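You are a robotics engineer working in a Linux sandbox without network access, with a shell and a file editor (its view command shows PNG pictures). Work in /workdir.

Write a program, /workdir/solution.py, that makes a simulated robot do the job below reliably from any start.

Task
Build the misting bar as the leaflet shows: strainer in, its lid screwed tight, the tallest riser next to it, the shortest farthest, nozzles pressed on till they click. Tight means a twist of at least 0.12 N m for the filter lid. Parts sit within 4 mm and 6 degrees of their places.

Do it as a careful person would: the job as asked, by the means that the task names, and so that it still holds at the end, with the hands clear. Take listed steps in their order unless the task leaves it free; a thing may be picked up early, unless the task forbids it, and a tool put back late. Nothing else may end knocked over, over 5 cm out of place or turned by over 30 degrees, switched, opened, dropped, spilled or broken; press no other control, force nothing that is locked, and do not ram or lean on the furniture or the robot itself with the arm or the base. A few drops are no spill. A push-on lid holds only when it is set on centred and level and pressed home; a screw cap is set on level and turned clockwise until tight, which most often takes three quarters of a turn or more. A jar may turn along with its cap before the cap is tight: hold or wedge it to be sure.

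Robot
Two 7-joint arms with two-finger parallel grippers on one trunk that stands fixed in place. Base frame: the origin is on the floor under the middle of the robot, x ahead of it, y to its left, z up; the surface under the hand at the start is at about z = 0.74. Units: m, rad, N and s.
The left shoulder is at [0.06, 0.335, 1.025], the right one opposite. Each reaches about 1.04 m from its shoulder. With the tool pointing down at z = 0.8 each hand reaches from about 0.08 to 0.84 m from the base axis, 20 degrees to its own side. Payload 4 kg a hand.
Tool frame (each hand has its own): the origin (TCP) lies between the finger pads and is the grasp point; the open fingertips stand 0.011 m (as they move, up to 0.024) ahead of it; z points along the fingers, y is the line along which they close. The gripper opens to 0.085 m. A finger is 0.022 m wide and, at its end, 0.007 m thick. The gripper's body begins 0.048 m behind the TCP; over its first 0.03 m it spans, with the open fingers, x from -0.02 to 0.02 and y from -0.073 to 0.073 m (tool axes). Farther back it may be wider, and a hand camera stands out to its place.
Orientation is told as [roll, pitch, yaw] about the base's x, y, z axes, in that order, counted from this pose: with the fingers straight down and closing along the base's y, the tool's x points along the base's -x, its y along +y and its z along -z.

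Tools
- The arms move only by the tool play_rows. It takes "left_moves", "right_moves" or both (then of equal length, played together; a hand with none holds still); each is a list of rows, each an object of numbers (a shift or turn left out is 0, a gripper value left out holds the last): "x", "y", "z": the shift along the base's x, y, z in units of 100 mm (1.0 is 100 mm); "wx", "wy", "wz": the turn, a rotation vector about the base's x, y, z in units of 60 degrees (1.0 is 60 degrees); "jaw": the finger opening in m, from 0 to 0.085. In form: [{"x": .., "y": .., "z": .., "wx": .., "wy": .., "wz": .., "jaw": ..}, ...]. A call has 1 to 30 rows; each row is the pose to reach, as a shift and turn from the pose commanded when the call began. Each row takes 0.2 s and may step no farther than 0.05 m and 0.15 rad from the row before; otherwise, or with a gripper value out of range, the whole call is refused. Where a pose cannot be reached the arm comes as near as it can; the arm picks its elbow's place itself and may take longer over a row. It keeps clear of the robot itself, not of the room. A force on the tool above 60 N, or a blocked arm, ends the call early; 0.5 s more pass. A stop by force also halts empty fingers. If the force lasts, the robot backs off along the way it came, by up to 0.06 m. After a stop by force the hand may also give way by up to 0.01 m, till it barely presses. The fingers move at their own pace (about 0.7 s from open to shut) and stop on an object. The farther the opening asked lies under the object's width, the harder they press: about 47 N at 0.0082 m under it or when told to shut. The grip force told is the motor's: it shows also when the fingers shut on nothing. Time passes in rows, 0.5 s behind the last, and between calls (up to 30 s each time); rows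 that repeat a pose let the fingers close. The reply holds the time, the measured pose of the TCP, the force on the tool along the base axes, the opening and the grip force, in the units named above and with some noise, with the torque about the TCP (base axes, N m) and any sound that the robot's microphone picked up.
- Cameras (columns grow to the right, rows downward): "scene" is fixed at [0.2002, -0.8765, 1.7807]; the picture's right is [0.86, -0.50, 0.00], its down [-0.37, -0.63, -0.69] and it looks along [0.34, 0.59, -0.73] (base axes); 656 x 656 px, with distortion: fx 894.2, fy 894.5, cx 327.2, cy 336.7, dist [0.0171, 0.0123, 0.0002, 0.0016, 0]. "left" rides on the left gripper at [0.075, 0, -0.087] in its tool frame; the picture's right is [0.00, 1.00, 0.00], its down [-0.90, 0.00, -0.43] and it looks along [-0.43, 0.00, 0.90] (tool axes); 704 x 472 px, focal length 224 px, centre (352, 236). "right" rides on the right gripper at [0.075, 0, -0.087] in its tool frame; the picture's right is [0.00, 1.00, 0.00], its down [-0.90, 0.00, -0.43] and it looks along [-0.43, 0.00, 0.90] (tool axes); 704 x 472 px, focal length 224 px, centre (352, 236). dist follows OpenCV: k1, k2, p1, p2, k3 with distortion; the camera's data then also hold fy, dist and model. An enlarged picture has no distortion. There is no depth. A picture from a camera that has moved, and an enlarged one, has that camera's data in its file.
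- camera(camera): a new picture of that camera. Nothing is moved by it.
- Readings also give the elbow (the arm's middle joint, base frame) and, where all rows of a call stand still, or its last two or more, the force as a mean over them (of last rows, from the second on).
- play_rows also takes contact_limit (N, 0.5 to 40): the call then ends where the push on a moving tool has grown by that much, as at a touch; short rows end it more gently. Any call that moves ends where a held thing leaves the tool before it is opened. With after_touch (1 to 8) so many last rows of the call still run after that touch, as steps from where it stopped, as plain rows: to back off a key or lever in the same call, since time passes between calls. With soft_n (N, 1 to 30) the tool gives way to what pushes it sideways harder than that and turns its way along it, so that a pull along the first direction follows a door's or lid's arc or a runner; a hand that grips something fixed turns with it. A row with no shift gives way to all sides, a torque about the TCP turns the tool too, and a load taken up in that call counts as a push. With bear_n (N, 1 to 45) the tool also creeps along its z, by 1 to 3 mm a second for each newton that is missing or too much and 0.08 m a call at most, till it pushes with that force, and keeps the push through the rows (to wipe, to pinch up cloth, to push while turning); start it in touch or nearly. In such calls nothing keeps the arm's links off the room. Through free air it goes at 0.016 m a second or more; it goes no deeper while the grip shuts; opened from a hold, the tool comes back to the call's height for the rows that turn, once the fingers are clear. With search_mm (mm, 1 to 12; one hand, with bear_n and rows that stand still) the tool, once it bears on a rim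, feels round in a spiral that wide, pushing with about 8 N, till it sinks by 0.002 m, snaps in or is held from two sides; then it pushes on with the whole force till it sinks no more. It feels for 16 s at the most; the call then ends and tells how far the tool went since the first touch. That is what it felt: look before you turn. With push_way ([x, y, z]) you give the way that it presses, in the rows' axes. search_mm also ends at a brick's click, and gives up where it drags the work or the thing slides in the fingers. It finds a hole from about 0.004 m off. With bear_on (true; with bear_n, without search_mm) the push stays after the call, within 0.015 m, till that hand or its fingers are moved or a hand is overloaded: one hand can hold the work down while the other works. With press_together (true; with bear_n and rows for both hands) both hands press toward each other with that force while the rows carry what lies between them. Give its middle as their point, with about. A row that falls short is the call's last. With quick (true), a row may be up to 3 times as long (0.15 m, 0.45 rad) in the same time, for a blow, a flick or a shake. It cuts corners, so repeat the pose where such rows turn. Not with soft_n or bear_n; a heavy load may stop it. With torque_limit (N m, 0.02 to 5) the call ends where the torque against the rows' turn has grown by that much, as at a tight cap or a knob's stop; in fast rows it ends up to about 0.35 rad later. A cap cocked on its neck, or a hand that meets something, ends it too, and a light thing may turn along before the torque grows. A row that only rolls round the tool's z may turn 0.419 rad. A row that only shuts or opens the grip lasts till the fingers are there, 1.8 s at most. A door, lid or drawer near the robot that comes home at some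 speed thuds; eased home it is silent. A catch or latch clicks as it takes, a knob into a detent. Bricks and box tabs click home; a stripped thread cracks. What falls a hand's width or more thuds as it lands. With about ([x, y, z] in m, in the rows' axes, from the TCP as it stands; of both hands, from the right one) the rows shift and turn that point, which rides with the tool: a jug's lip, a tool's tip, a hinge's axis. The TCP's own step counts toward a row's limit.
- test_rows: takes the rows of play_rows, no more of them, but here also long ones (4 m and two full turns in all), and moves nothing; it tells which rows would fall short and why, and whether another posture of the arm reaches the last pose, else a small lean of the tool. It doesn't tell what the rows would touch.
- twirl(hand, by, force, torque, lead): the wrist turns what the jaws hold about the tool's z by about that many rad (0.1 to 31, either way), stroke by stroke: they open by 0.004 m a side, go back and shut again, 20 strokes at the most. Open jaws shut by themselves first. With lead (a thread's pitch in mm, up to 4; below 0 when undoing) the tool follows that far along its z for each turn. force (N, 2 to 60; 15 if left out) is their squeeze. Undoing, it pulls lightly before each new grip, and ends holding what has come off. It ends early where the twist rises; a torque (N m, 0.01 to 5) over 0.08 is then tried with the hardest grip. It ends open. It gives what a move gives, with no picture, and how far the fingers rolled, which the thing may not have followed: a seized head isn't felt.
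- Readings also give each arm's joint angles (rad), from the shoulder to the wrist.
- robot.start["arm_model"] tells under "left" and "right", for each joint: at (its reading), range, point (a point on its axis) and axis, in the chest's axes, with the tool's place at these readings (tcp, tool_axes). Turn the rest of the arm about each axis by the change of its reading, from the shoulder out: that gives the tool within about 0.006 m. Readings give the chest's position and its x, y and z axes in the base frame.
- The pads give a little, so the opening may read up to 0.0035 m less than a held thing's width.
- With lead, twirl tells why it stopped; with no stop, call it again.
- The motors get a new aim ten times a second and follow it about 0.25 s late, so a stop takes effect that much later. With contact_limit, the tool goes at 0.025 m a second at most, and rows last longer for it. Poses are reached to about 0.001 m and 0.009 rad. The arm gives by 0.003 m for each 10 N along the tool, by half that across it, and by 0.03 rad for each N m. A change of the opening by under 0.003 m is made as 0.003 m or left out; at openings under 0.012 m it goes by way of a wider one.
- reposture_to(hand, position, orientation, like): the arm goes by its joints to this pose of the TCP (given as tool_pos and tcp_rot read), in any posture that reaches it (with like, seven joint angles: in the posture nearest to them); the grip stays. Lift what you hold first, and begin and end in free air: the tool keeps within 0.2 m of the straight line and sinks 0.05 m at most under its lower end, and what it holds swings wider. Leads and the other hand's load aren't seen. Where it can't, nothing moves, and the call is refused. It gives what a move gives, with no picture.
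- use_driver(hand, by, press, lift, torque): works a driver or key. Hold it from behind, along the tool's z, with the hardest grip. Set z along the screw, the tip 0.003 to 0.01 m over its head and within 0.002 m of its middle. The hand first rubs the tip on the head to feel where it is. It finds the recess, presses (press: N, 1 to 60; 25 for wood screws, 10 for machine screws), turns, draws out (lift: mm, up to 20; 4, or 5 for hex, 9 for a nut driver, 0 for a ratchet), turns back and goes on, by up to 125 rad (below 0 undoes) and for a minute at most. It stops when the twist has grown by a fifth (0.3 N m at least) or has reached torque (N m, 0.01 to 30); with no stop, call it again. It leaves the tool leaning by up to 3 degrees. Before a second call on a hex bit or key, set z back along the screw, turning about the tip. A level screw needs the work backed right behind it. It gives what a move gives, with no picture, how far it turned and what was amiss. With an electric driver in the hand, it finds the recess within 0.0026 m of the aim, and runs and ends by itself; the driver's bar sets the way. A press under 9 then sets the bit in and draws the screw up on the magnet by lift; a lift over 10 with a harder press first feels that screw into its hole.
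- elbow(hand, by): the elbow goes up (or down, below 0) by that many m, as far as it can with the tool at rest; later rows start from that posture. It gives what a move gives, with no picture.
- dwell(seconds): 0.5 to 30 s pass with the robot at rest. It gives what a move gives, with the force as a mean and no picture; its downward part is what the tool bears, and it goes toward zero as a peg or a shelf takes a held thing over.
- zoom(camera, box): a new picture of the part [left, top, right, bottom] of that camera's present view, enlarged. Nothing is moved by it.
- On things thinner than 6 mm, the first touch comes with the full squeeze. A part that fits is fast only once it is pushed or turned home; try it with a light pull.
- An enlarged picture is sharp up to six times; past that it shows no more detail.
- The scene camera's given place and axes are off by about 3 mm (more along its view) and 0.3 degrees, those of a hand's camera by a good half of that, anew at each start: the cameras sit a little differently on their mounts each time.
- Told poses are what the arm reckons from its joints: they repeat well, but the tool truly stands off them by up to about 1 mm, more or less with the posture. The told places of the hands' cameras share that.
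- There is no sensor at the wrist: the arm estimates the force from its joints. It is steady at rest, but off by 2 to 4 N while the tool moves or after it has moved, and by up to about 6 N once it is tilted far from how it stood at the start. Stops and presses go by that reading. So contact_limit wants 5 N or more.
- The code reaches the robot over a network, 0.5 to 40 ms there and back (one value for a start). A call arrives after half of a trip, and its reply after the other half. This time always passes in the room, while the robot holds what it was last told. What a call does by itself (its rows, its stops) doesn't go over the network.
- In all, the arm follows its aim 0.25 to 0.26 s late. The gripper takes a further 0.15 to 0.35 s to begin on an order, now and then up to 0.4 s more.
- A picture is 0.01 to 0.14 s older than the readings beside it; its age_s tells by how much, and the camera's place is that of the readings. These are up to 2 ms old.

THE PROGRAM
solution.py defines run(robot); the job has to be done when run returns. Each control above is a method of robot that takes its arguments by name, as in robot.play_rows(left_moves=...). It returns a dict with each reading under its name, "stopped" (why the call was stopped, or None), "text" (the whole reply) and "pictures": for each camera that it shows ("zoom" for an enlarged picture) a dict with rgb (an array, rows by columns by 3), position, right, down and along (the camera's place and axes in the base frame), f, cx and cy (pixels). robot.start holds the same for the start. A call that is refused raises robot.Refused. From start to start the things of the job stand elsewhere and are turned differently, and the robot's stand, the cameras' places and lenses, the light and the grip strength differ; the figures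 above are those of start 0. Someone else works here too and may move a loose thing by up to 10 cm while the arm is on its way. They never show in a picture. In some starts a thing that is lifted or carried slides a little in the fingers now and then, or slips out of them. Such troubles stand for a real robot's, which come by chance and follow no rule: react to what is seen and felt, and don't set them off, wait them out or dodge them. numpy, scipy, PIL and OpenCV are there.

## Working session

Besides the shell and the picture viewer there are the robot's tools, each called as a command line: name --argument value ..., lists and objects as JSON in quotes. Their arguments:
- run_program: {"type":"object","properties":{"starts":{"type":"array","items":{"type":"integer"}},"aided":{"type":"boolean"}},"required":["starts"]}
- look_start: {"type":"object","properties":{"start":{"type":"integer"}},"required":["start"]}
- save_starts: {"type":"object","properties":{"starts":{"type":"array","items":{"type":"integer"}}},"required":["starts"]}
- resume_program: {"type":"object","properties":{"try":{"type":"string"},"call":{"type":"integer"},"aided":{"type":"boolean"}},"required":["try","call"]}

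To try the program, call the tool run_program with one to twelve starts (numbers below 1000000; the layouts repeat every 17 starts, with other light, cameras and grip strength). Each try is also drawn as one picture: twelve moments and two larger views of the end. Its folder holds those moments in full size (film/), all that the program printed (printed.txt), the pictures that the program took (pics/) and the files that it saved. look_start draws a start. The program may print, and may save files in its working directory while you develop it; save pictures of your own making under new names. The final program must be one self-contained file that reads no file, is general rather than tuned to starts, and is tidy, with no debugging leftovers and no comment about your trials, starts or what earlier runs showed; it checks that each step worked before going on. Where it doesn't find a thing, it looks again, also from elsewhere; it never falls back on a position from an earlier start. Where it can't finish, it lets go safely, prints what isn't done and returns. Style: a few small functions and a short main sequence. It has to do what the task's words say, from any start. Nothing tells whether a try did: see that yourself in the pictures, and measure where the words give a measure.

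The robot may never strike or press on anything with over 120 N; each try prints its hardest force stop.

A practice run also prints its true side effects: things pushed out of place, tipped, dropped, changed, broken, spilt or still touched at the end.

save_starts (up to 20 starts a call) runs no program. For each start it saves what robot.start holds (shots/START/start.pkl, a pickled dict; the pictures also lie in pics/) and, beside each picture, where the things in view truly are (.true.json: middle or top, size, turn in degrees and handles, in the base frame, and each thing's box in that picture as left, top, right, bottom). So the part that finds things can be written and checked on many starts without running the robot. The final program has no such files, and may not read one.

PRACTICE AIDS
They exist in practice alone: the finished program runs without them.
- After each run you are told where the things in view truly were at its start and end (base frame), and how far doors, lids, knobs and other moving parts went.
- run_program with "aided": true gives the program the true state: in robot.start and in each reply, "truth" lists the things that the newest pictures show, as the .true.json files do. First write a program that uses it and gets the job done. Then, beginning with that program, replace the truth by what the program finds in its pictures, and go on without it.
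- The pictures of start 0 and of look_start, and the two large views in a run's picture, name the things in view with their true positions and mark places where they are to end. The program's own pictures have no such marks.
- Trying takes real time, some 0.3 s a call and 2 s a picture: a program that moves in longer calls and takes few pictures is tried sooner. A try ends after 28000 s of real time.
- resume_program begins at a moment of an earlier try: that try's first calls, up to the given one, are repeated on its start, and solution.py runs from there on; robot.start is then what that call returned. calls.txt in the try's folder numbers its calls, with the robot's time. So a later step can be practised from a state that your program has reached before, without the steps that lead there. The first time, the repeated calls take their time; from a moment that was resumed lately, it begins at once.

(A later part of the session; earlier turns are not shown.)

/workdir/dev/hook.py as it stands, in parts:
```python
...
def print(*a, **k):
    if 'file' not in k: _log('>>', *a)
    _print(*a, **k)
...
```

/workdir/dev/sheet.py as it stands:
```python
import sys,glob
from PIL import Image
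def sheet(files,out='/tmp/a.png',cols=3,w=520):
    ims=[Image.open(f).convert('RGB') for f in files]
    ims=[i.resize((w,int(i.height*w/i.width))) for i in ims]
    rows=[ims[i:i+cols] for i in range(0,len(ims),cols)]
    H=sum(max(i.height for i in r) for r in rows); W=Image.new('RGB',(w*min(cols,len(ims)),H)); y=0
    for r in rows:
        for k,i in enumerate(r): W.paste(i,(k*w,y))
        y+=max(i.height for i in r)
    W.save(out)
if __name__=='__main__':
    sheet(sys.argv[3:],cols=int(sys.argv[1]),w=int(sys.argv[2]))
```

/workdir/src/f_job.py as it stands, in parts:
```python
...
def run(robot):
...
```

run_program --starts '[300,301,302,303,304,305,306,307,308,309,310,311]'

```text
start 300: the program ran to its end; ended at 663 s after 439 calls; force stops 0; side effects: none; picture: runs/051_start300/film.png
truly, at the start (base frame, m): strainer middle [0.65, 0.249, 0.778], turned -175.0 degrees; tall riser middle [0.68, -0.217, 0.827], turned -90.0 degrees; medium riser middle [0.74, -0.217, 0.812], turned -90.0 degrees; short riser middle [0.62, -0.217, 0.797], turned -90.0 degrees; filter lid middle [0.782, 0.293, 0.769], turned -69.0 degrees; mist nozzle middle [0.637, -0.274, 0.762], turned -51.0 degrees; mist nozzle middle [0.629, -0.379, 0.751], turned -144.0 degrees; mist nozzle middle [0.732, -0.344, 0.75], turned -83.0 degrees; mist manifold middle [0.68, 0.0, 0.789], turned -90.0 degrees; green potting board middle [0.67, -0.002, 0.76], turned -90.0 degrees
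truly, at the end (base frame, m): strainer middle [0.68, 0.093, 0.815], turned 172.0 degrees; tall riser middle [0.68, 0.013, 0.86], turned -70.0 degrees; medium riser middle [0.68, -0.052, 0.845], turned -79.0 degrees; short riser middle [0.681, -0.117, 0.83], turned -83.0 degrees; filter lid middle [0.68, 0.094, 0.829], turned -82.0 degrees; mist nozzle middle [0.68, -0.052, 0.903], turned -144.0 degrees; mist nozzle middle [0.68, 0.013, 0.933], turned -130.0 degrees; mist nozzle middle [0.68, -0.117, 0.873], turned -141.0 degrees
The misting bar is built.

start 301: the program ran to its end; ended at 820 s after 527 calls; force stops 0; side effects: none; picture: runs/051_start301/film.png
truly, at the start (base frame, m): strainer middle [0.563, 0.203, 0.778], turned -28.0 degrees; tall riser middle [0.68, -0.217, 0.827], turned -90.0 degrees; medium riser middle [0.74, -0.217, 0.812], turned -90.0 degrees; short riser middle [0.62, -0.217, 0.797], turned -90.0 degrees; filter lid middle [0.702, 0.237, 0.769], turned -172.0 degrees; mist nozzle middle [0.583, -0.291, 0.762], turned 47.0 degrees; mist nozzle middle [0.662, -0.253, 0.762], turned 161.0 degrees; mist nozzle middle [0.773, -0.326, 0.762], turned 123.0 degrees; mist manifold middle [0.68, 0.0, 0.789], turned -90.0 degrees; green potting board middle [0.67, -0.002, 0.76], turned -90.0 degrees
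truly, at the end (base frame, m): tall riser middle [0.681, 0.014, 0.86], turned -68.0 degrees; medium riser middle [0.681, -0.052, 0.845], turned -50.0 degrees; short riser middle [0.681, -0.116, 0.83], turned -83.0 degrees; filter lid middle [0.68, 0.094, 0.829], turned 176.0 degrees; mist nozzle middle [0.681, 0.014, 0.933], turned -159.0 degrees; mist nozzle middle [0.681, -0.116, 0.873], turned -108.0 degrees; mist nozzle middle [0.681, -0.052, 0.903], turned -133.0 degrees
Trying again: the medium riser cannot be made out in the hand
The misting bar is built.

start 302: the program ran to its end; ended at 706 s after 476 calls; force stops 0; side effects: none; picture: runs/051_start302/film.png
truly, at the start (base frame, m): strainer middle [0.664, 0.252, 0.778], turned -169.0 degrees; tall riser middle [0.68, -0.217, 0.827], turned -90.0 degrees; medium riser middle [0.74, -0.217, 0.812], turned -90.0 degrees; short riser middle [0.62, -0.217, 0.797], turned -90.0 degrees; filter lid middle [0.783, 0.287, 0.769], turned -124.0 degrees; mist nozzle middle [0.663, -0.314, 0.762], turned -73.0 degrees; mist nozzle middle [0.714, -0.277, 0.762], turned -105.0 degrees; mist nozzle middle [0.788, -0.368, 0.75], turned -70.0 degrees; mist manifold middle [0.68, 0.0, 0.789], turned -90.0 degrees; green potting board middle [0.67, -0.002, 0.76], turned -90.0 degrees
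truly, at the end (base frame, m): strainer middle [0.682, 0.094, 0.815], turned 83.0 degrees; tall riser middle [0.681, 0.014, 0.86], turned -71.0 degrees; medium riser middle [0.682, -0.051, 0.845], turned -83.0 degrees; short riser middle [0.682, -0.116, 0.83], turned -79.0 degrees; filter lid middle [0.682, 0.094, 0.829], turned -138.0 degrees; mist nozzle middle [0.682, 0.014, 0.933], turned -176.0 degrees; mist nozzle middle [0.682, -0.051, 0.903], turned -141.0 degrees; mist nozzle middle [0.682, -0.116, 0.873], turned -8.0 degrees
Trying again: the fingers missed the strainer
Trying again: the left arm stopped: stopped in row 9 (left hand): the held thing left the tool; the commanded pose is now the measured one
The misting bar is built.

start 303: the program ran to its end; ended at 775 s after 508 calls; force stops 0; side effects: none; picture: runs/051_start303/film.png
truly, at the start (base frame, m): strainer middle [0.454, 0.253, 0.754], turned -97.0 degrees; tall riser middle [0.63, -0.167, 0.827], turned -90.0 degrees; medium riser middle [0.69, -0.167, 0.812], turned -90.0 degrees; short riser middle [0.57, -0.167, 0.797], turned -90.0 degrees; filter lid middle [0.687, 0.302, 0.769], turned -23.0 degrees; mist nozzle middle [0.567, -0.207, 0.762], turned -23.0 degrees; mist nozzle middle [0.71, -0.299, 0.751], turned 100.0 degrees; mist nozzle middle [0.79, -0.216, 0.751], turned -153.0 degrees; mist manifold middle [0.63, 0.05, 0.789], turned -90.0 degrees; green potting board middle [0.62, 0.048, 0.76], turned -90.0 degrees
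truly, at the end (base frame, m): strainer middle [0.631, 0.144, 0.815], turned -151.0 degrees; tall riser middle [0.631, 0.064, 0.86], turned -63.0 degrees; medium riser middle [0.631, -0.001, 0.845], turned -73.0 degrees; short riser middle [0.631, -0.066, 0.83], turned -66.0 degrees; filter lid middle [0.631, 0.144, 0.829], turned -38.0 degrees; mist nozzle middle [0.631, 0.064, 0.933], turned 180.0 degrees; mist nozzle middle [0.631, -0.066, 0.873], turned 94.0 degrees; mist nozzle middle [0.631, -0.001, 0.903], turned 50.0 degrees
Trying again: there is no way to bring the strainer to its seat
Trying again: the right arm stopped: stopped in row 3 (right hand): the held thing left the tool; the commanded pose is now the measured one
The misting bar is built.

start 304: the program ran to its end; ended at 657 s after 428 calls; force stops 0; side effects: none; picture: runs/051_start304/film.png
truly, at the start (base frame, m): strainer middle [0.587, 0.225, 0.778], turned -173.0 degrees; tall riser middle [0.63, -0.267, 0.827], turned -90.0 degrees; medium riser middle [0.69, -0.267, 0.812], turned -90.0 degrees; short riser middle [0.57, -0.267, 0.797], turned -90.0 degrees; filter lid middle [0.678, 0.25, 0.769], turned 28.0 degrees; mist nozzle middle [0.56, -0.373, 0.762], turned -174.0 degrees; mist nozzle middle [0.665, -0.417, 0.75], turned -74.0 degrees; mist nozzle middle [0.771, -0.311, 0.75], turned 3.0 degrees; mist manifold middle [0.63, -0.05, 0.789], turned -90.0 degrees; green potting board middle [0.62, -0.052, 0.76], turned -90.0 degrees
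truly, at the end (base frame, m): strainer middle [0.631, 0.044, 0.815], turned -171.0 degrees; tall riser middle [0.631, -0.036, 0.86], turned -65.0 degrees; medium riser middle [0.631, -0.101, 0.845], turned -55.0 degrees; short riser middle [0.631, -0.167, 0.83], turned -60.0 degrees; filter lid middle [0.631, 0.044, 0.829], turned 0.0 degrees; mist nozzle middle [0.631, -0.101, 0.903], turned -67.0 degrees; mist nozzle middle [0.631, -0.036, 0.933], turned -88.0 degrees; mist nozzle middle [0.631, -0.167, 0.873], turned 18.0 degrees
The misting bar is built.

start 305: the program ran to its end; ended at 675 s after 439 calls; force stops 0; side effects: none; picture: runs/051_start305/film.png
truly, at the start (base frame, m): strainer middle [0.552, 0.201, 0.778], turned -139.0 degrees; tall riser middle [0.68, -0.217, 0.827], turned -90.0 degrees; medium riser middle [0.74, -0.217, 0.812], turned -90.0 degrees; short riser middle [0.62, -0.217, 0.797], turned -90.0 degrees; filter lid middle [0.71, 0.273, 0.769], turned -62.0 degrees; mist nozzle middle [0.638, -0.261, 0.762], turned -53.0 degrees; mist nozzle middle [0.682, -0.272, 0.762], turned 146.0 degrees; mist nozzle middle [0.799, -0.275, 0.762], turned 3.0 degrees
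truly, at the end (base frame, m): strainer middle [0.682, 0.095, 0.815], turned -142.0 degrees; tall riser middle [0.682, 0.014, 0.86], turned -72.0 degrees; medium riser middle [0.682, -0.051, 0.845], turned -78.0 degrees; short riser middle [0.682, -0.116, 0.83], turned -81.0 degrees; filter lid middle [0.681, 0.094, 0.829], turned -76.0 degrees; mist nozzle middle [0.682, -0.116, 0.874], turned -153.0 degrees; mist nozzle middle [0.682, 0.014, 0.933], turned -158.0 degrees; mist nozzle middle [0.682, -0.051, 0.904], turned -158.0 degrees
The misting bar is built.

start 306: the program ran to its end; ended at 650 s after 416 calls; force stops 0; side effects: none; picture: runs/051_start306/film.png
truly, at the start (base frame, m): strainer middle [0.568, 0.234, 0.778], turned -95.0 degrees; tall riser middle [0.63, -0.267, 0.827], turned -90.0 degrees; medium riser middle [0.69, -0.267, 0.812], turned -90.0 degrees; short riser middle [0.57, -0.267, 0.797], turned -90.0 degrees; filter lid middle [0.748, 0.211, 0.769], turned -97.0 degrees; mist nozzle middle [0.559, -0.342, 0.762], turned 116.0 degrees; mist nozzle middle [0.645, -0.319, 0.762], turned -79.0 degrees; mist nozzle middle [0.685, -0.408, 0.75], turned -82.0 degrees; mist manifold middle [0.63, -0.05, 0.789], turned -90.0 degrees; green potting board middle [0.62, -0.052, 0.76], turned -90.0 degrees; misting bar leaflet middle [0.874, -0.048, 0.873], turned -92.0 degrees
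truly, at the end (base frame, m): strainer middle [0.631, 0.044, 0.815], turned -93.0 degrees; tall riser middle [0.631, -0.036, 0.86], turned -69.0 degrees; medium riser middle [0.631, -0.101, 0.845], turned -58.0 degrees; short riser middle [0.632, -0.166, 0.83], turned -70.0 degrees; filter lid middle [0.631, 0.044, 0.829], turned -115.0 degrees; mist nozzle middle [0.631, -0.101, 0.903], turned -69.0 degrees; mist nozzle middle [0.631, -0.036, 0.933], turned 156.0 degrees; mist nozzle middle [0.632, -0.166, 0.873], turned -132.0 degrees
The misting bar is built.

start 307: the program ran to its end; ended at 659 s after 466 calls; force stops 0; side effects: none; picture: runs/051_start307/film.png
truly, at the start (base frame, m): strainer middle [0.503, 0.223, 0.755], turned -95.0 degrees; tall riser middle [0.68, -0.217, 0.827], turned -90.0 degrees; medium riser middle [0.74, -0.217, 0.812], turned -90.0 degrees; short riser middle [0.62, -0.217, 0.797], turned -90.0 degrees; filter lid middle [0.728, 0.301, 0.769], turned 52.0 degrees; mist nozzle middle [0.584, -0.264, 0.762], turned 47.0 degrees; mist nozzle middle [0.686, -0.312, 0.762], turned 17.0 degrees; mist nozzle middle [0.728, -0.279, 0.762], turned 50.0 degrees; green potting board middle [0.67, -0.002, 0.76], turned -90.0 degrees; mist manifold middle [0.68, 0.0, 0.789], turned -90.0 degrees
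truly, at the end (base frame, m): strainer middle [0.68, 0.094, 0.815], turned 20.0 degrees; tall riser middle [0.68, 0.014, 0.86], turned -69.0 degrees; medium riser middle [0.68, -0.051, 0.845], turned -81.0 degrees; short riser middle [0.68, -0.116, 0.83], turned -80.0 degrees; filter lid middle [0.68, 0.094, 0.829], turned 34.0 degrees; mist nozzle middle [0.68, -0.051, 0.903], turned -87.0 degrees; mist nozzle middle [0.68, 0.014, 0.933], turned -159.0 degrees; mist nozzle middle [0.68, -0.116, 0.873], turned -105.0 degrees
Trying again: the nozzle is no longer where it was
The misting bar is built.

start 308: the program ran to its end; ended at 741 s after 495 calls; force stops 0; side effects: none; picture: runs/051_start308/film.png
truly, at the start (base frame, m): strainer middle [0.579, 0.22, 0.778], turned -58.0 degrees; tall riser middle [0.68, -0.117, 0.827], turned -90.0 degrees; medium riser middle [0.74, -0.117, 0.812], turned -90.0 degrees; short riser middle [0.62, -0.117, 0.797], turned -90.0 degrees; filter lid middle [0.73, 0.333, 0.769], turned -90.0 degrees; mist nozzle middle [0.658, -0.154, 0.762], turned -103.0 degrees; mist nozzle middle [0.712, -0.157, 0.762], turned -5.0 degrees; mist nozzle middle [0.766, -0.165, 0.762], turned 120.0 degrees; mist manifold middle [0.68, 0.099, 0.789], turned -90.0 degrees
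truly, at the end (base frame, m): tall riser middle [0.681, 0.114, 0.86], turned -67.0 degrees; medium riser middle [0.681, 0.049, 0.845], turned -79.0 degrees; short riser middle [0.681, -0.016, 0.83], turned -83.0 degrees; filter lid middle [0.681, 0.194, 0.829], turned -99.0 degrees; mist nozzle middle [0.681, 0.049, 0.903], turned -142.0 degrees; mist nozzle middle [0.681, 0.114, 0.933], turned -148.0 degrees; mist nozzle middle [0.681, -0.016, 0.873], turned -114.0 degrees
The misting bar is built.

start 309: the program ran to its end; ended at 702 s after 493 calls; force stops 0; side effects: none; picture: runs/051_start309/film.png
truly, at the start (base frame, m): strainer middle [0.629, 0.275, 0.778], turned 41.0 degrees; tall riser middle [0.68, -0.217, 0.827], turned -90.0 degrees; medium riser middle [0.74, -0.217, 0.812], turned -90.0 degrees; short riser middle [0.62, -0.217, 0.797], turned -90.0 degrees; filter lid middle [0.703, 0.28, 0.769], turned 150.0 degrees; mist nozzle middle [0.596, -0.369, 0.751], turned -116.0 degrees; mist nozzle middle [0.686, -0.312, 0.762], turned -35.0 degrees; mist nozzle middle [0.785, -0.295, 0.763], turned 121.0 degrees; mist manifold middle [0.68, 0.0, 0.789], turned -90.0 degrees; green potting board middle [0.67, -0.002, 0.76], turned -90.0 degrees
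truly, at the end (base frame, m): tall riser middle [0.681, 0.014, 0.86], turned -72.0 degrees; medium riser middle [0.681, -0.051, 0.845], turned -82.0 degrees; short riser middle [0.681, -0.116, 0.83], turned -85.0 degrees; filter lid middle [0.68, 0.094, 0.829], turned 136.0 degrees; mist nozzle middle [0.681, -0.051, 0.903], turned 87.0 degrees; mist nozzle middle [0.681, 0.014, 0.933], turned -89.0 degrees; mist nozzle middle [0.681, -0.116, 0.873], turned -103.0 degrees
Trying again: the right arm stopped: stopped in row 17 (right hand): the held thing left the tool; the commanded pose is now the measured one
The misting bar is built.

start 310: the program ran to its end; ended at 645 s after 423 calls; force stops 0; side effects: none; picture: runs/051_start310/film.png
truly, at the start (base frame, m): strainer middle [0.588, 0.21, 0.778], turned -116.0 degrees; tall riser middle [0.68, -0.217, 0.827], turned -90.0 degrees; medium riser middle [0.74, -0.217, 0.812], turned -90.0 degrees; short riser middle [0.62, -0.217, 0.797], turned -90.0 degrees; filter lid middle [0.759, 0.294, 0.769], turned -165.0 degrees; mist nozzle middle [0.586, -0.258, 0.762], turned -110.0 degrees; mist nozzle middle [0.699, -0.262, 0.762], turned -70.0 degrees; mist nozzle middle [0.775, -0.252, 0.762], turned 130.0 degrees; green potting board middle [0.67, -0.002, 0.76], turned -90.0 degrees; mist manifold middle [0.68, -0.001, 0.789], turned -90.0 degrees
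truly, at the end (base frame, m): strainer middle [0.68, 0.094, 0.815], turned -123.0 degrees; tall riser middle [0.681, 0.014, 0.86], turned -69.0 degrees; medium riser middle [0.681, -0.051, 0.845], turned -82.0 degrees; short riser middle [0.682, -0.116, 0.83], turned -80.0 degrees; filter lid middle [0.681, 0.094, 0.829], turned -179.0 degrees; mist nozzle middle [0.681, -0.051, 0.903], turned -142.0 degrees; mist nozzle middle [0.681, 0.014, 0.933], turned 179.0 degrees; mist nozzle middle [0.682, -0.116, 0.873], turned -73.0 degrees
The misting bar is built.

start 311: the program ran to its end; ended at 790 s after 510 calls; force stops 0; side effects: none; picture: runs/051_start311/film.png
truly, at the start (base frame, m): strainer middle [0.564, 0.309, 0.778], turned -112.0 degrees; tall riser middle [0.63, -0.117, 0.827], turned -90.0 degrees; medium riser middle [0.69, -0.117, 0.812], turned -90.0 degrees; short riser middle [0.57, -0.117, 0.797], turned -90.0 degrees; filter lid middle [0.706, 0.332, 0.769], turned 46.0 degrees; mist nozzle middle [0.558, -0.216, 0.762], turned 141.0 degrees; mist nozzle middle [0.651, -0.17, 0.762], turned 29.0 degrees; mist nozzle middle [0.7, -0.192, 0.766], turned -90.0 degrees; mist manifold middle [0.63, 0.1, 0.789], turned -90.0 degrees; green potting board middle [0.62, 0.098, 0.76], turned -90.0 degrees; misting bar leaflet middle [0.877, 0.124, 0.873], turned -91.0 degrees
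truly, at the end (base frame, m): tall riser middle [0.63, 0.114, 0.86], turned -106.0 degrees; medium riser middle [0.631, 0.049, 0.845], turned -79.0 degrees; short riser middle [0.63, -0.016, 0.83], turned -81.0 degrees; filter lid middle [0.63, 0.194, 0.829], turned 37.0 degrees; mist nozzle middle [0.631, -0.016, 0.873], turned -107.0 degrees; mist nozzle middle [0.63, 0.114, 0.933], turned -146.0 degrees; mist nozzle middle [0.631, 0.049, 0.903], turned -77.0 degrees
Trying again: the tall riser cannot be made out in the hand
Trying again: the right arm stopped: stopped in row 11 (right hand): the held thing left the tool; the commanded pose is now the measured one
The misting bar is built.
```

```bash
cd /workdir; ls runs/051_start301 runs/051_start301/film; head -60 runs/051_start303/calls.txt | cut -c1-200; cat runs/051_start303/printed.txt
```

```text
runs/051_start301:
calls.txt
film
film.png
pics
printed.txt
solution.py

runs/051_start301/film:
00_0s.png
01_27s.png
02_51s.png
03_82s.png
04_107s.png
05_203s.png
06_284s.png
07_353s.png
08_440s.png
09_544s.png
10_672s.png
11_820s.png
1 0.1 s camera
2 0.1 s camera
3 8.1 s reposture_to
4 15.3 s reposture_to
5 15.3 s camera
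6 15.3 s camera
7 19.0 s camera
8 20.0 s zoom
9 20.5 s zoom
10 21.1 s zoom
11 21.7 s zoom
12 22.6 s zoom
13 23.4 s zoom
14 24.4 s zoom
15 25.0 s zoom
16 25.5 s zoom
17 25.9 s zoom
18 26.4 s test_rows
19 29.8 s play_rows
20 29.8 s camera
21 30.9 s zoom
22 31.8 s zoom
23 32.6 s zoom
24 33.1 s zoom
25 33.5 s zoom
26 34.0 s zoom
27 35.6 s test_rows
28 40.1 s play_rows
29 42.3 s play_rows
30 43.4 s play_rows
31 43.5 s zoom
32 44.3 s test_rows
33 45.0 s play_rows
34 48.0 s play_rows
35 49.6 s play_rows
36 51.4 s play_rows
37 51.7 s test_rows
38 56.3 s play_rows
39 58.4 s play_rows
40 63.6 s play_rows
41 64.9 s play_rows
42 66.4 s play_rows
43 66.5 s test_rows
44 70.9 s play_rows
45 71.0 s test_rows
46 74.3 s play_rows
47 74.3 s camera
48 75.2 s zoom
49 75.5 s test_rows
50 78.8 s play_rows
51 78.9 s test_rows
52 82.2 s play_rows
53 83.7 s play_rows
54 83.7 s camera
55 84.6 s zoom
56 84.8 s camera
57 86.0 s zoom
58 86.7 s zoom
59 87.6 s zoom
60 88.0 s zoom
Trying again: there is no way to bring the strainer to its seat
Trying again: the right arm stopped: stopped in row 3 (right hand): the held thing left the tool; the commanded pose is now the measured one
The misting bar is built.
```

```bash
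cd /workdir && F=""; for s in 301 308 309 311; do F="$F $(ls runs/051_start$s/film/0[0234]_* runs/051_start$s/film/11_*)"; done; python3 dev/sheet.py 5 300 $F
```

```text
(no output)
```

View /tmp/a.png

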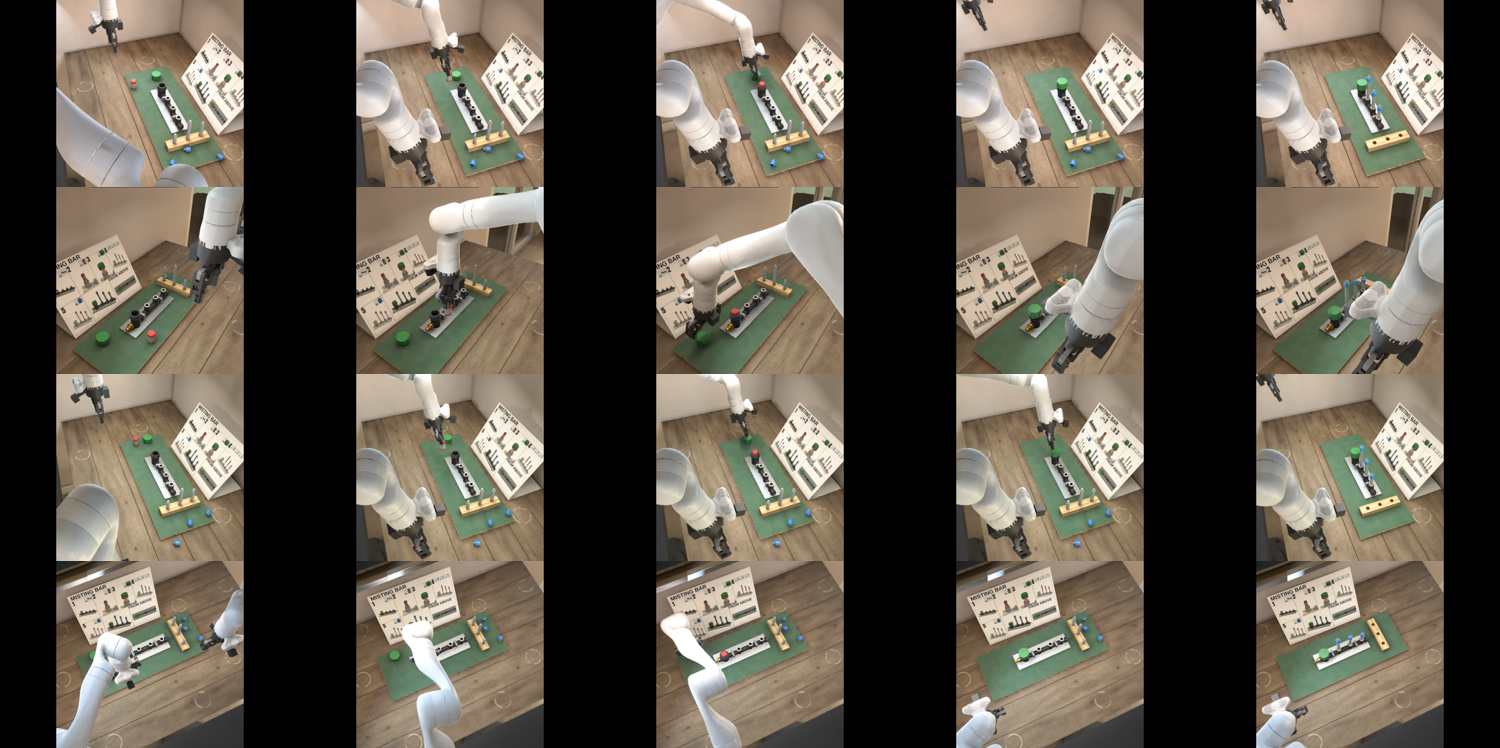

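run_program --starts '[312,313,314,315,316]'

```text
start 312: the program ran to its end; ended at 602 s after 393 calls; force stops 0; side effects: none; picture: runs/052_start312/film.png
truly, at the start (base frame, m): strainer middle [0.581, 0.232, 0.778], turned -122.0 degrees; tall riser middle [0.68, -0.217, 0.827], turned -90.0 degrees; medium riser middle [0.74, -0.217, 0.812], turned -90.0 degrees; short riser middle [0.62, -0.217, 0.797], turned -90.0 degrees; filter lid middle [0.755, 0.289, 0.769], turned 32.0 degrees; mist nozzle middle [0.6, -0.279, 0.762], turned -75.0 degrees; mist nozzle middle [0.673, -0.306, 0.762], turned 127.0 degrees; mist nozzle middle [0.782, -0.373, 0.75], turned -122.0 degrees; mist manifold middle [0.68, 0.0, 0.789], turned -90.0 degrees; green potting board middle [0.67, -0.002, 0.76], turned -90.0 degrees
truly, at the end (base frame, m): strainer middle [0.681, 0.093, 0.815], turned -128.0 degrees; tall riser middle [0.681, 0.013, 0.86], turned -73.0 degrees; medium riser middle [0.682, -0.051, 0.845], turned -78.0 degrees; short riser middle [0.682, -0.116, 0.83], turned -84.0 degrees; filter lid middle [0.681, 0.094, 0.829], turned 17.0 degrees; mist nozzle middle [0.681, 0.013, 0.933], turned 177.0 degrees; mist nozzle middle [0.682, -0.051, 0.903], turned -117.0 degrees; mist nozzle middle [0.682, -0.116, 0.873], turned 61.0 degrees
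The misting bar is built.

start 313: the program ran to its end; ended at 654 s after 439 calls; force stops 0; side effects: none; picture: runs/052_start313/film.png
truly, at the start (base frame, m): strainer middle [0.516, 0.221, 0.778], turned 121.0 degrees; tall riser middle [0.63, -0.167, 0.827], turned -90.0 degrees; medium riser middle [0.69, -0.167, 0.812], turned -90.0 degrees; short riser middle [0.57, -0.167, 0.797], turned -90.0 degrees; filter lid middle [0.707, 0.287, 0.769], turned -26.0 degrees; mist nozzle middle [0.595, -0.209, 0.762], turned -163.0 degrees; mist nozzle middle [0.655, -0.259, 0.762], turned -35.0 degrees; mist nozzle middle [0.791, -0.272, 0.75], turned -46.0 degrees; mist manifold middle [0.63, 0.05, 0.789], turned -90.0 degrees; green potting board middle [0.62, 0.048, 0.76], turned -90.0 degrees; misting bar leaflet middle [0.872, 0.031, 0.873], turned -92.0 degrees
truly, at the end (base frame, m): strainer middle [0.63, 0.144, 0.815], turned 116.0 degrees; tall riser middle [0.63, 0.064, 0.86], turned -76.0 degrees; medium riser middle [0.631, -0.001, 0.845], turned -75.0 degrees; short riser middle [0.631, -0.067, 0.83], turned -71.0 degrees; filter lid middle [0.63, 0.144, 0.829], turned -40.0 degrees; mist nozzle middle [0.631, -0.001, 0.903], turned -149.0 degrees; mist nozzle middle [0.63, 0.064, 0.933], turned -147.0 degrees; mist nozzle middle [0.631, -0.067, 0.873], turned 32.0 degrees
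The misting bar is built.

start 314: the program ran to its end; ended at 887 s after 637 calls; force stops 0; side effects: none; picture: runs/052_start314/film.png
truly, at the start (base frame, m): strainer middle [0.578, 0.222, 0.778], turned 63.0 degrees; tall riser middle [0.68, -0.217, 0.827], turned -90.0 degrees; medium riser middle [0.74, -0.217, 0.812], turned -90.0 degrees; short riser middle [0.62, -0.217, 0.797], turned -90.0 degrees; filter lid middle [0.772, 0.283, 0.769], turned -99.0 degrees; mist nozzle middle [0.657, -0.312, 0.762], turned 11.0 degrees; mist nozzle middle [0.68, -0.251, 0.762], turned 4.0 degrees; mist nozzle middle [0.752, -0.324, 0.762], turned -34.0 degrees; mist manifold middle [0.68, -0.001, 0.789], turned -90.0 degrees; green potting board middle [0.67, -0.002, 0.76], turned -90.0 degrees
truly, at the end (base frame, m): tall riser middle [0.68, 0.014, 0.86], turned -73.0 degrees; medium riser middle [0.68, -0.051, 0.845], turned -79.0 degrees; short riser middle [0.681, -0.116, 0.83], turned -81.0 degrees; filter lid middle [0.679, 0.094, 0.829], turned -114.0 degrees; mist nozzle middle [0.681, -0.116, 0.873], turned 49.0 degrees; mist nozzle middle [0.68, -0.051, 0.903], turned 146.0 degrees; mist nozzle middle [0.68, 0.014, 0.933], turned 169.0 degrees
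Trying again: the right arm stopped: stopped in row 15 (right hand): the held thing left the tool; the commanded pose is now the measured one
Trying again: the right arm stopped: stopped in row 8 (right hand): the held thing left the tool; the commanded pose is now the measured one
Trying again: the right arm stopped: stopped in row 15 (right hand): the held thing left the tool; the commanded pose is now the measured one
Trying again: the left arm stopped: stopped in row 6 (left hand): the held thing left the tool; the commanded pose is now the measured one
The misting bar is built.

start 315: the program ran to its end; ended at 563 s after 395 calls; force stops 0; side effects: none; picture: runs/052_start315/film.png
truly, at the start (base frame, m): strainer middle [0.585, 0.156, 0.778], turned -29.0 degrees; tall riser middle [0.68, -0.217, 0.827], turned -90.0 degrees; medium riser middle [0.74, -0.217, 0.812], turned -90.0 degrees; short riser middle [0.62, -0.217, 0.797], turned -90.0 degrees; filter lid middle [0.705, 0.337, 0.767], turned 166.0 degrees; mist nozzle middle [0.56, -0.23, 0.763], turned 105.0 degrees; mist nozzle middle [0.69, -0.292, 0.766], turned -90.0 degrees; mist nozzle middle [0.771, -0.309, 0.763], turned -11.0 degrees; mist manifold middle [0.68, -0.001, 0.789], turned -90.0 degrees; green potting board middle [0.67, -0.002, 0.76], turned -90.0 degrees
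truly, at the end (base frame, m): strainer middle [0.68, 0.093, 0.815], turned -30.0 degrees; tall riser middle [0.681, 0.013, 0.86], turned -70.0 degrees; medium riser middle [0.68, -0.052, 0.845], turned -82.0 degrees; short riser middle [0.68, -0.117, 0.83], turned -83.0 degrees; filter lid middle [0.68, 0.093, 0.829], turned 127.0 degrees; mist nozzle middle [0.681, 0.013, 0.933], turned 168.0 degrees; mist nozzle middle [0.68, -0.052, 0.903], turned -74.0 degrees; mist nozzle middle [0.68, -0.117, 0.873], turned -107.0 degrees
The misting bar is built.

start 316: the program ran to its end; ended at 610 s after 421 calls; force stops 0; side effects: none; picture: runs/052_start316/film.png
truly, at the start (base frame, m): strainer middle [0.613, 0.233, 0.778], turned -109.0 degrees; tall riser middle [0.68, -0.217, 0.827], turned -90.0 degrees; medium riser middle [0.74, -0.217, 0.812], turned -90.0 degrees; short riser middle [0.62, -0.217, 0.797], turned -90.0 degrees; filter lid middle [0.733, 0.31, 0.769], turned 149.0 degrees; mist nozzle middle [0.596, -0.263, 0.762], turned -131.0 degrees; mist nozzle middle [0.692, -0.311, 0.762], turned 51.0 degrees; mist nozzle middle [0.786, -0.284, 0.762], turned 50.0 degrees; green potting board middle [0.67, -0.002, 0.76], turned -90.0 degrees; mist manifold middle [0.68, -0.001, 0.789], turned -90.0 degrees
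truly, at the end (base frame, m): strainer middle [0.682, 0.094, 0.815], turned -117.0 degrees; tall riser middle [0.681, 0.014, 0.86], turned -69.0 degrees; medium riser middle [0.681, -0.051, 0.845], turned -78.0 degrees; short riser middle [0.681, -0.116, 0.83], turned -81.0 degrees; filter lid middle [0.681, 0.094, 0.829], turned 131.0 degrees; mist nozzle middle [0.681, -0.117, 0.873], turned -138.0 degrees; mist nozzle middle [0.681, 0.014, 0.933], turned -158.0 degrees; mist nozzle middle [0.681, -0.051, 0.903], turned -151.0 degrees
The misting bar is built.
```

```bash
cd /workdir; cmp solution.py keep/solution_051.py && cmp solution.py runs/052_start316/solution.py && echo same; python3 -m pyflakes solution.py; F="$(ls runs/052_start314/film/0[2345]_* runs/052_start314/film/11_*)"; for s in 300 302 303 304 305 306 307 310 312 313 315 316; do F="$F $(ls runs/05[12]_start$s/film/11_*)"; done; python3 dev/sheet.py 5 320 $F; grep -c "left the tool" runs/05[12]_*/printed.txt | grep -v ":0"
```

```text
same
runs/051_start302/printed.txt:1
runs/051_start303/printed.txt:1
runs/051_start309/printed.txt:1
runs/051_start311/printed.txt:1
runs/052_start314/printed.txt:4
python3.13: No module named pyflakes
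```

View /tmp/a.png

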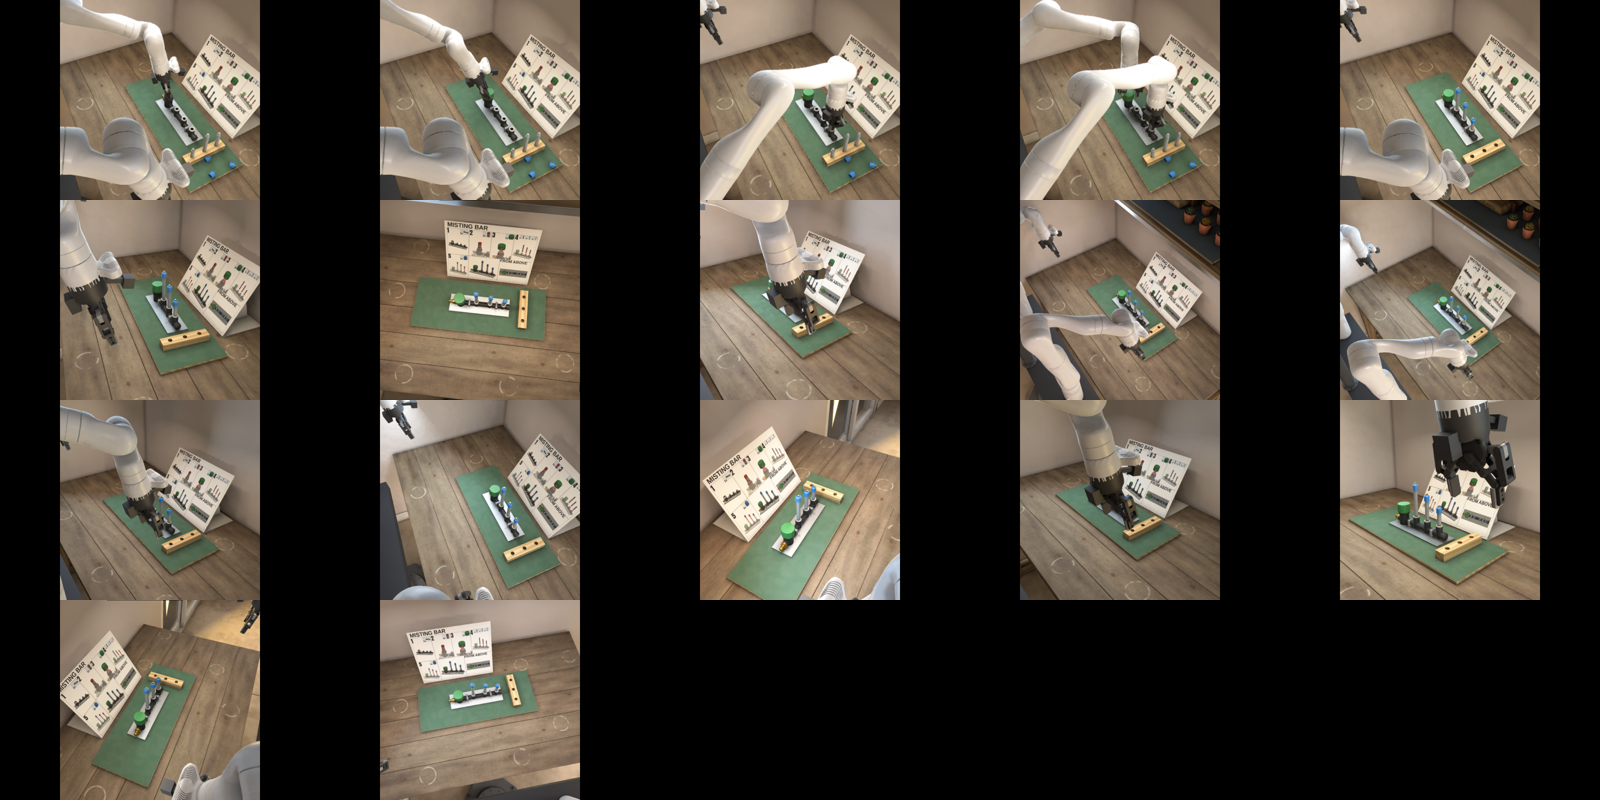

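```bash
cd /workdir && python3 - <<'E'
import glob,numpy as np,subprocess
from PIL import Image
F=[]
for f in sorted(glob.glob('runs/052_start314/pics/*.png'))[:80]:
    a=np.array(Image.open(f).convert('RGB')).astype(float)
    if ((a[...,0]>1.6*a[...,1])&(a[...,0]>120)&(abs(a[...,1]-a[...,2])<25)).mean()>0.03: F.append(f)
print([f.split('/')[-1] for f in F]); subprocess.run(['python3','dev/sheet.py','4','300',*F[-4:]])
E
```

```text
['014_zoom.png', '015_zoom.png', '016_zoom.png', '032_zoom.png', '042_zoom.png', '045_zoom.png', '046_zoom.png', '055_zoom.png', '080_zoom.png']
```

View /tmp/a.png

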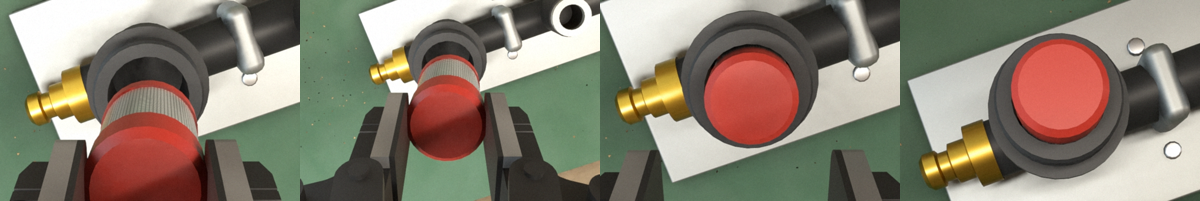

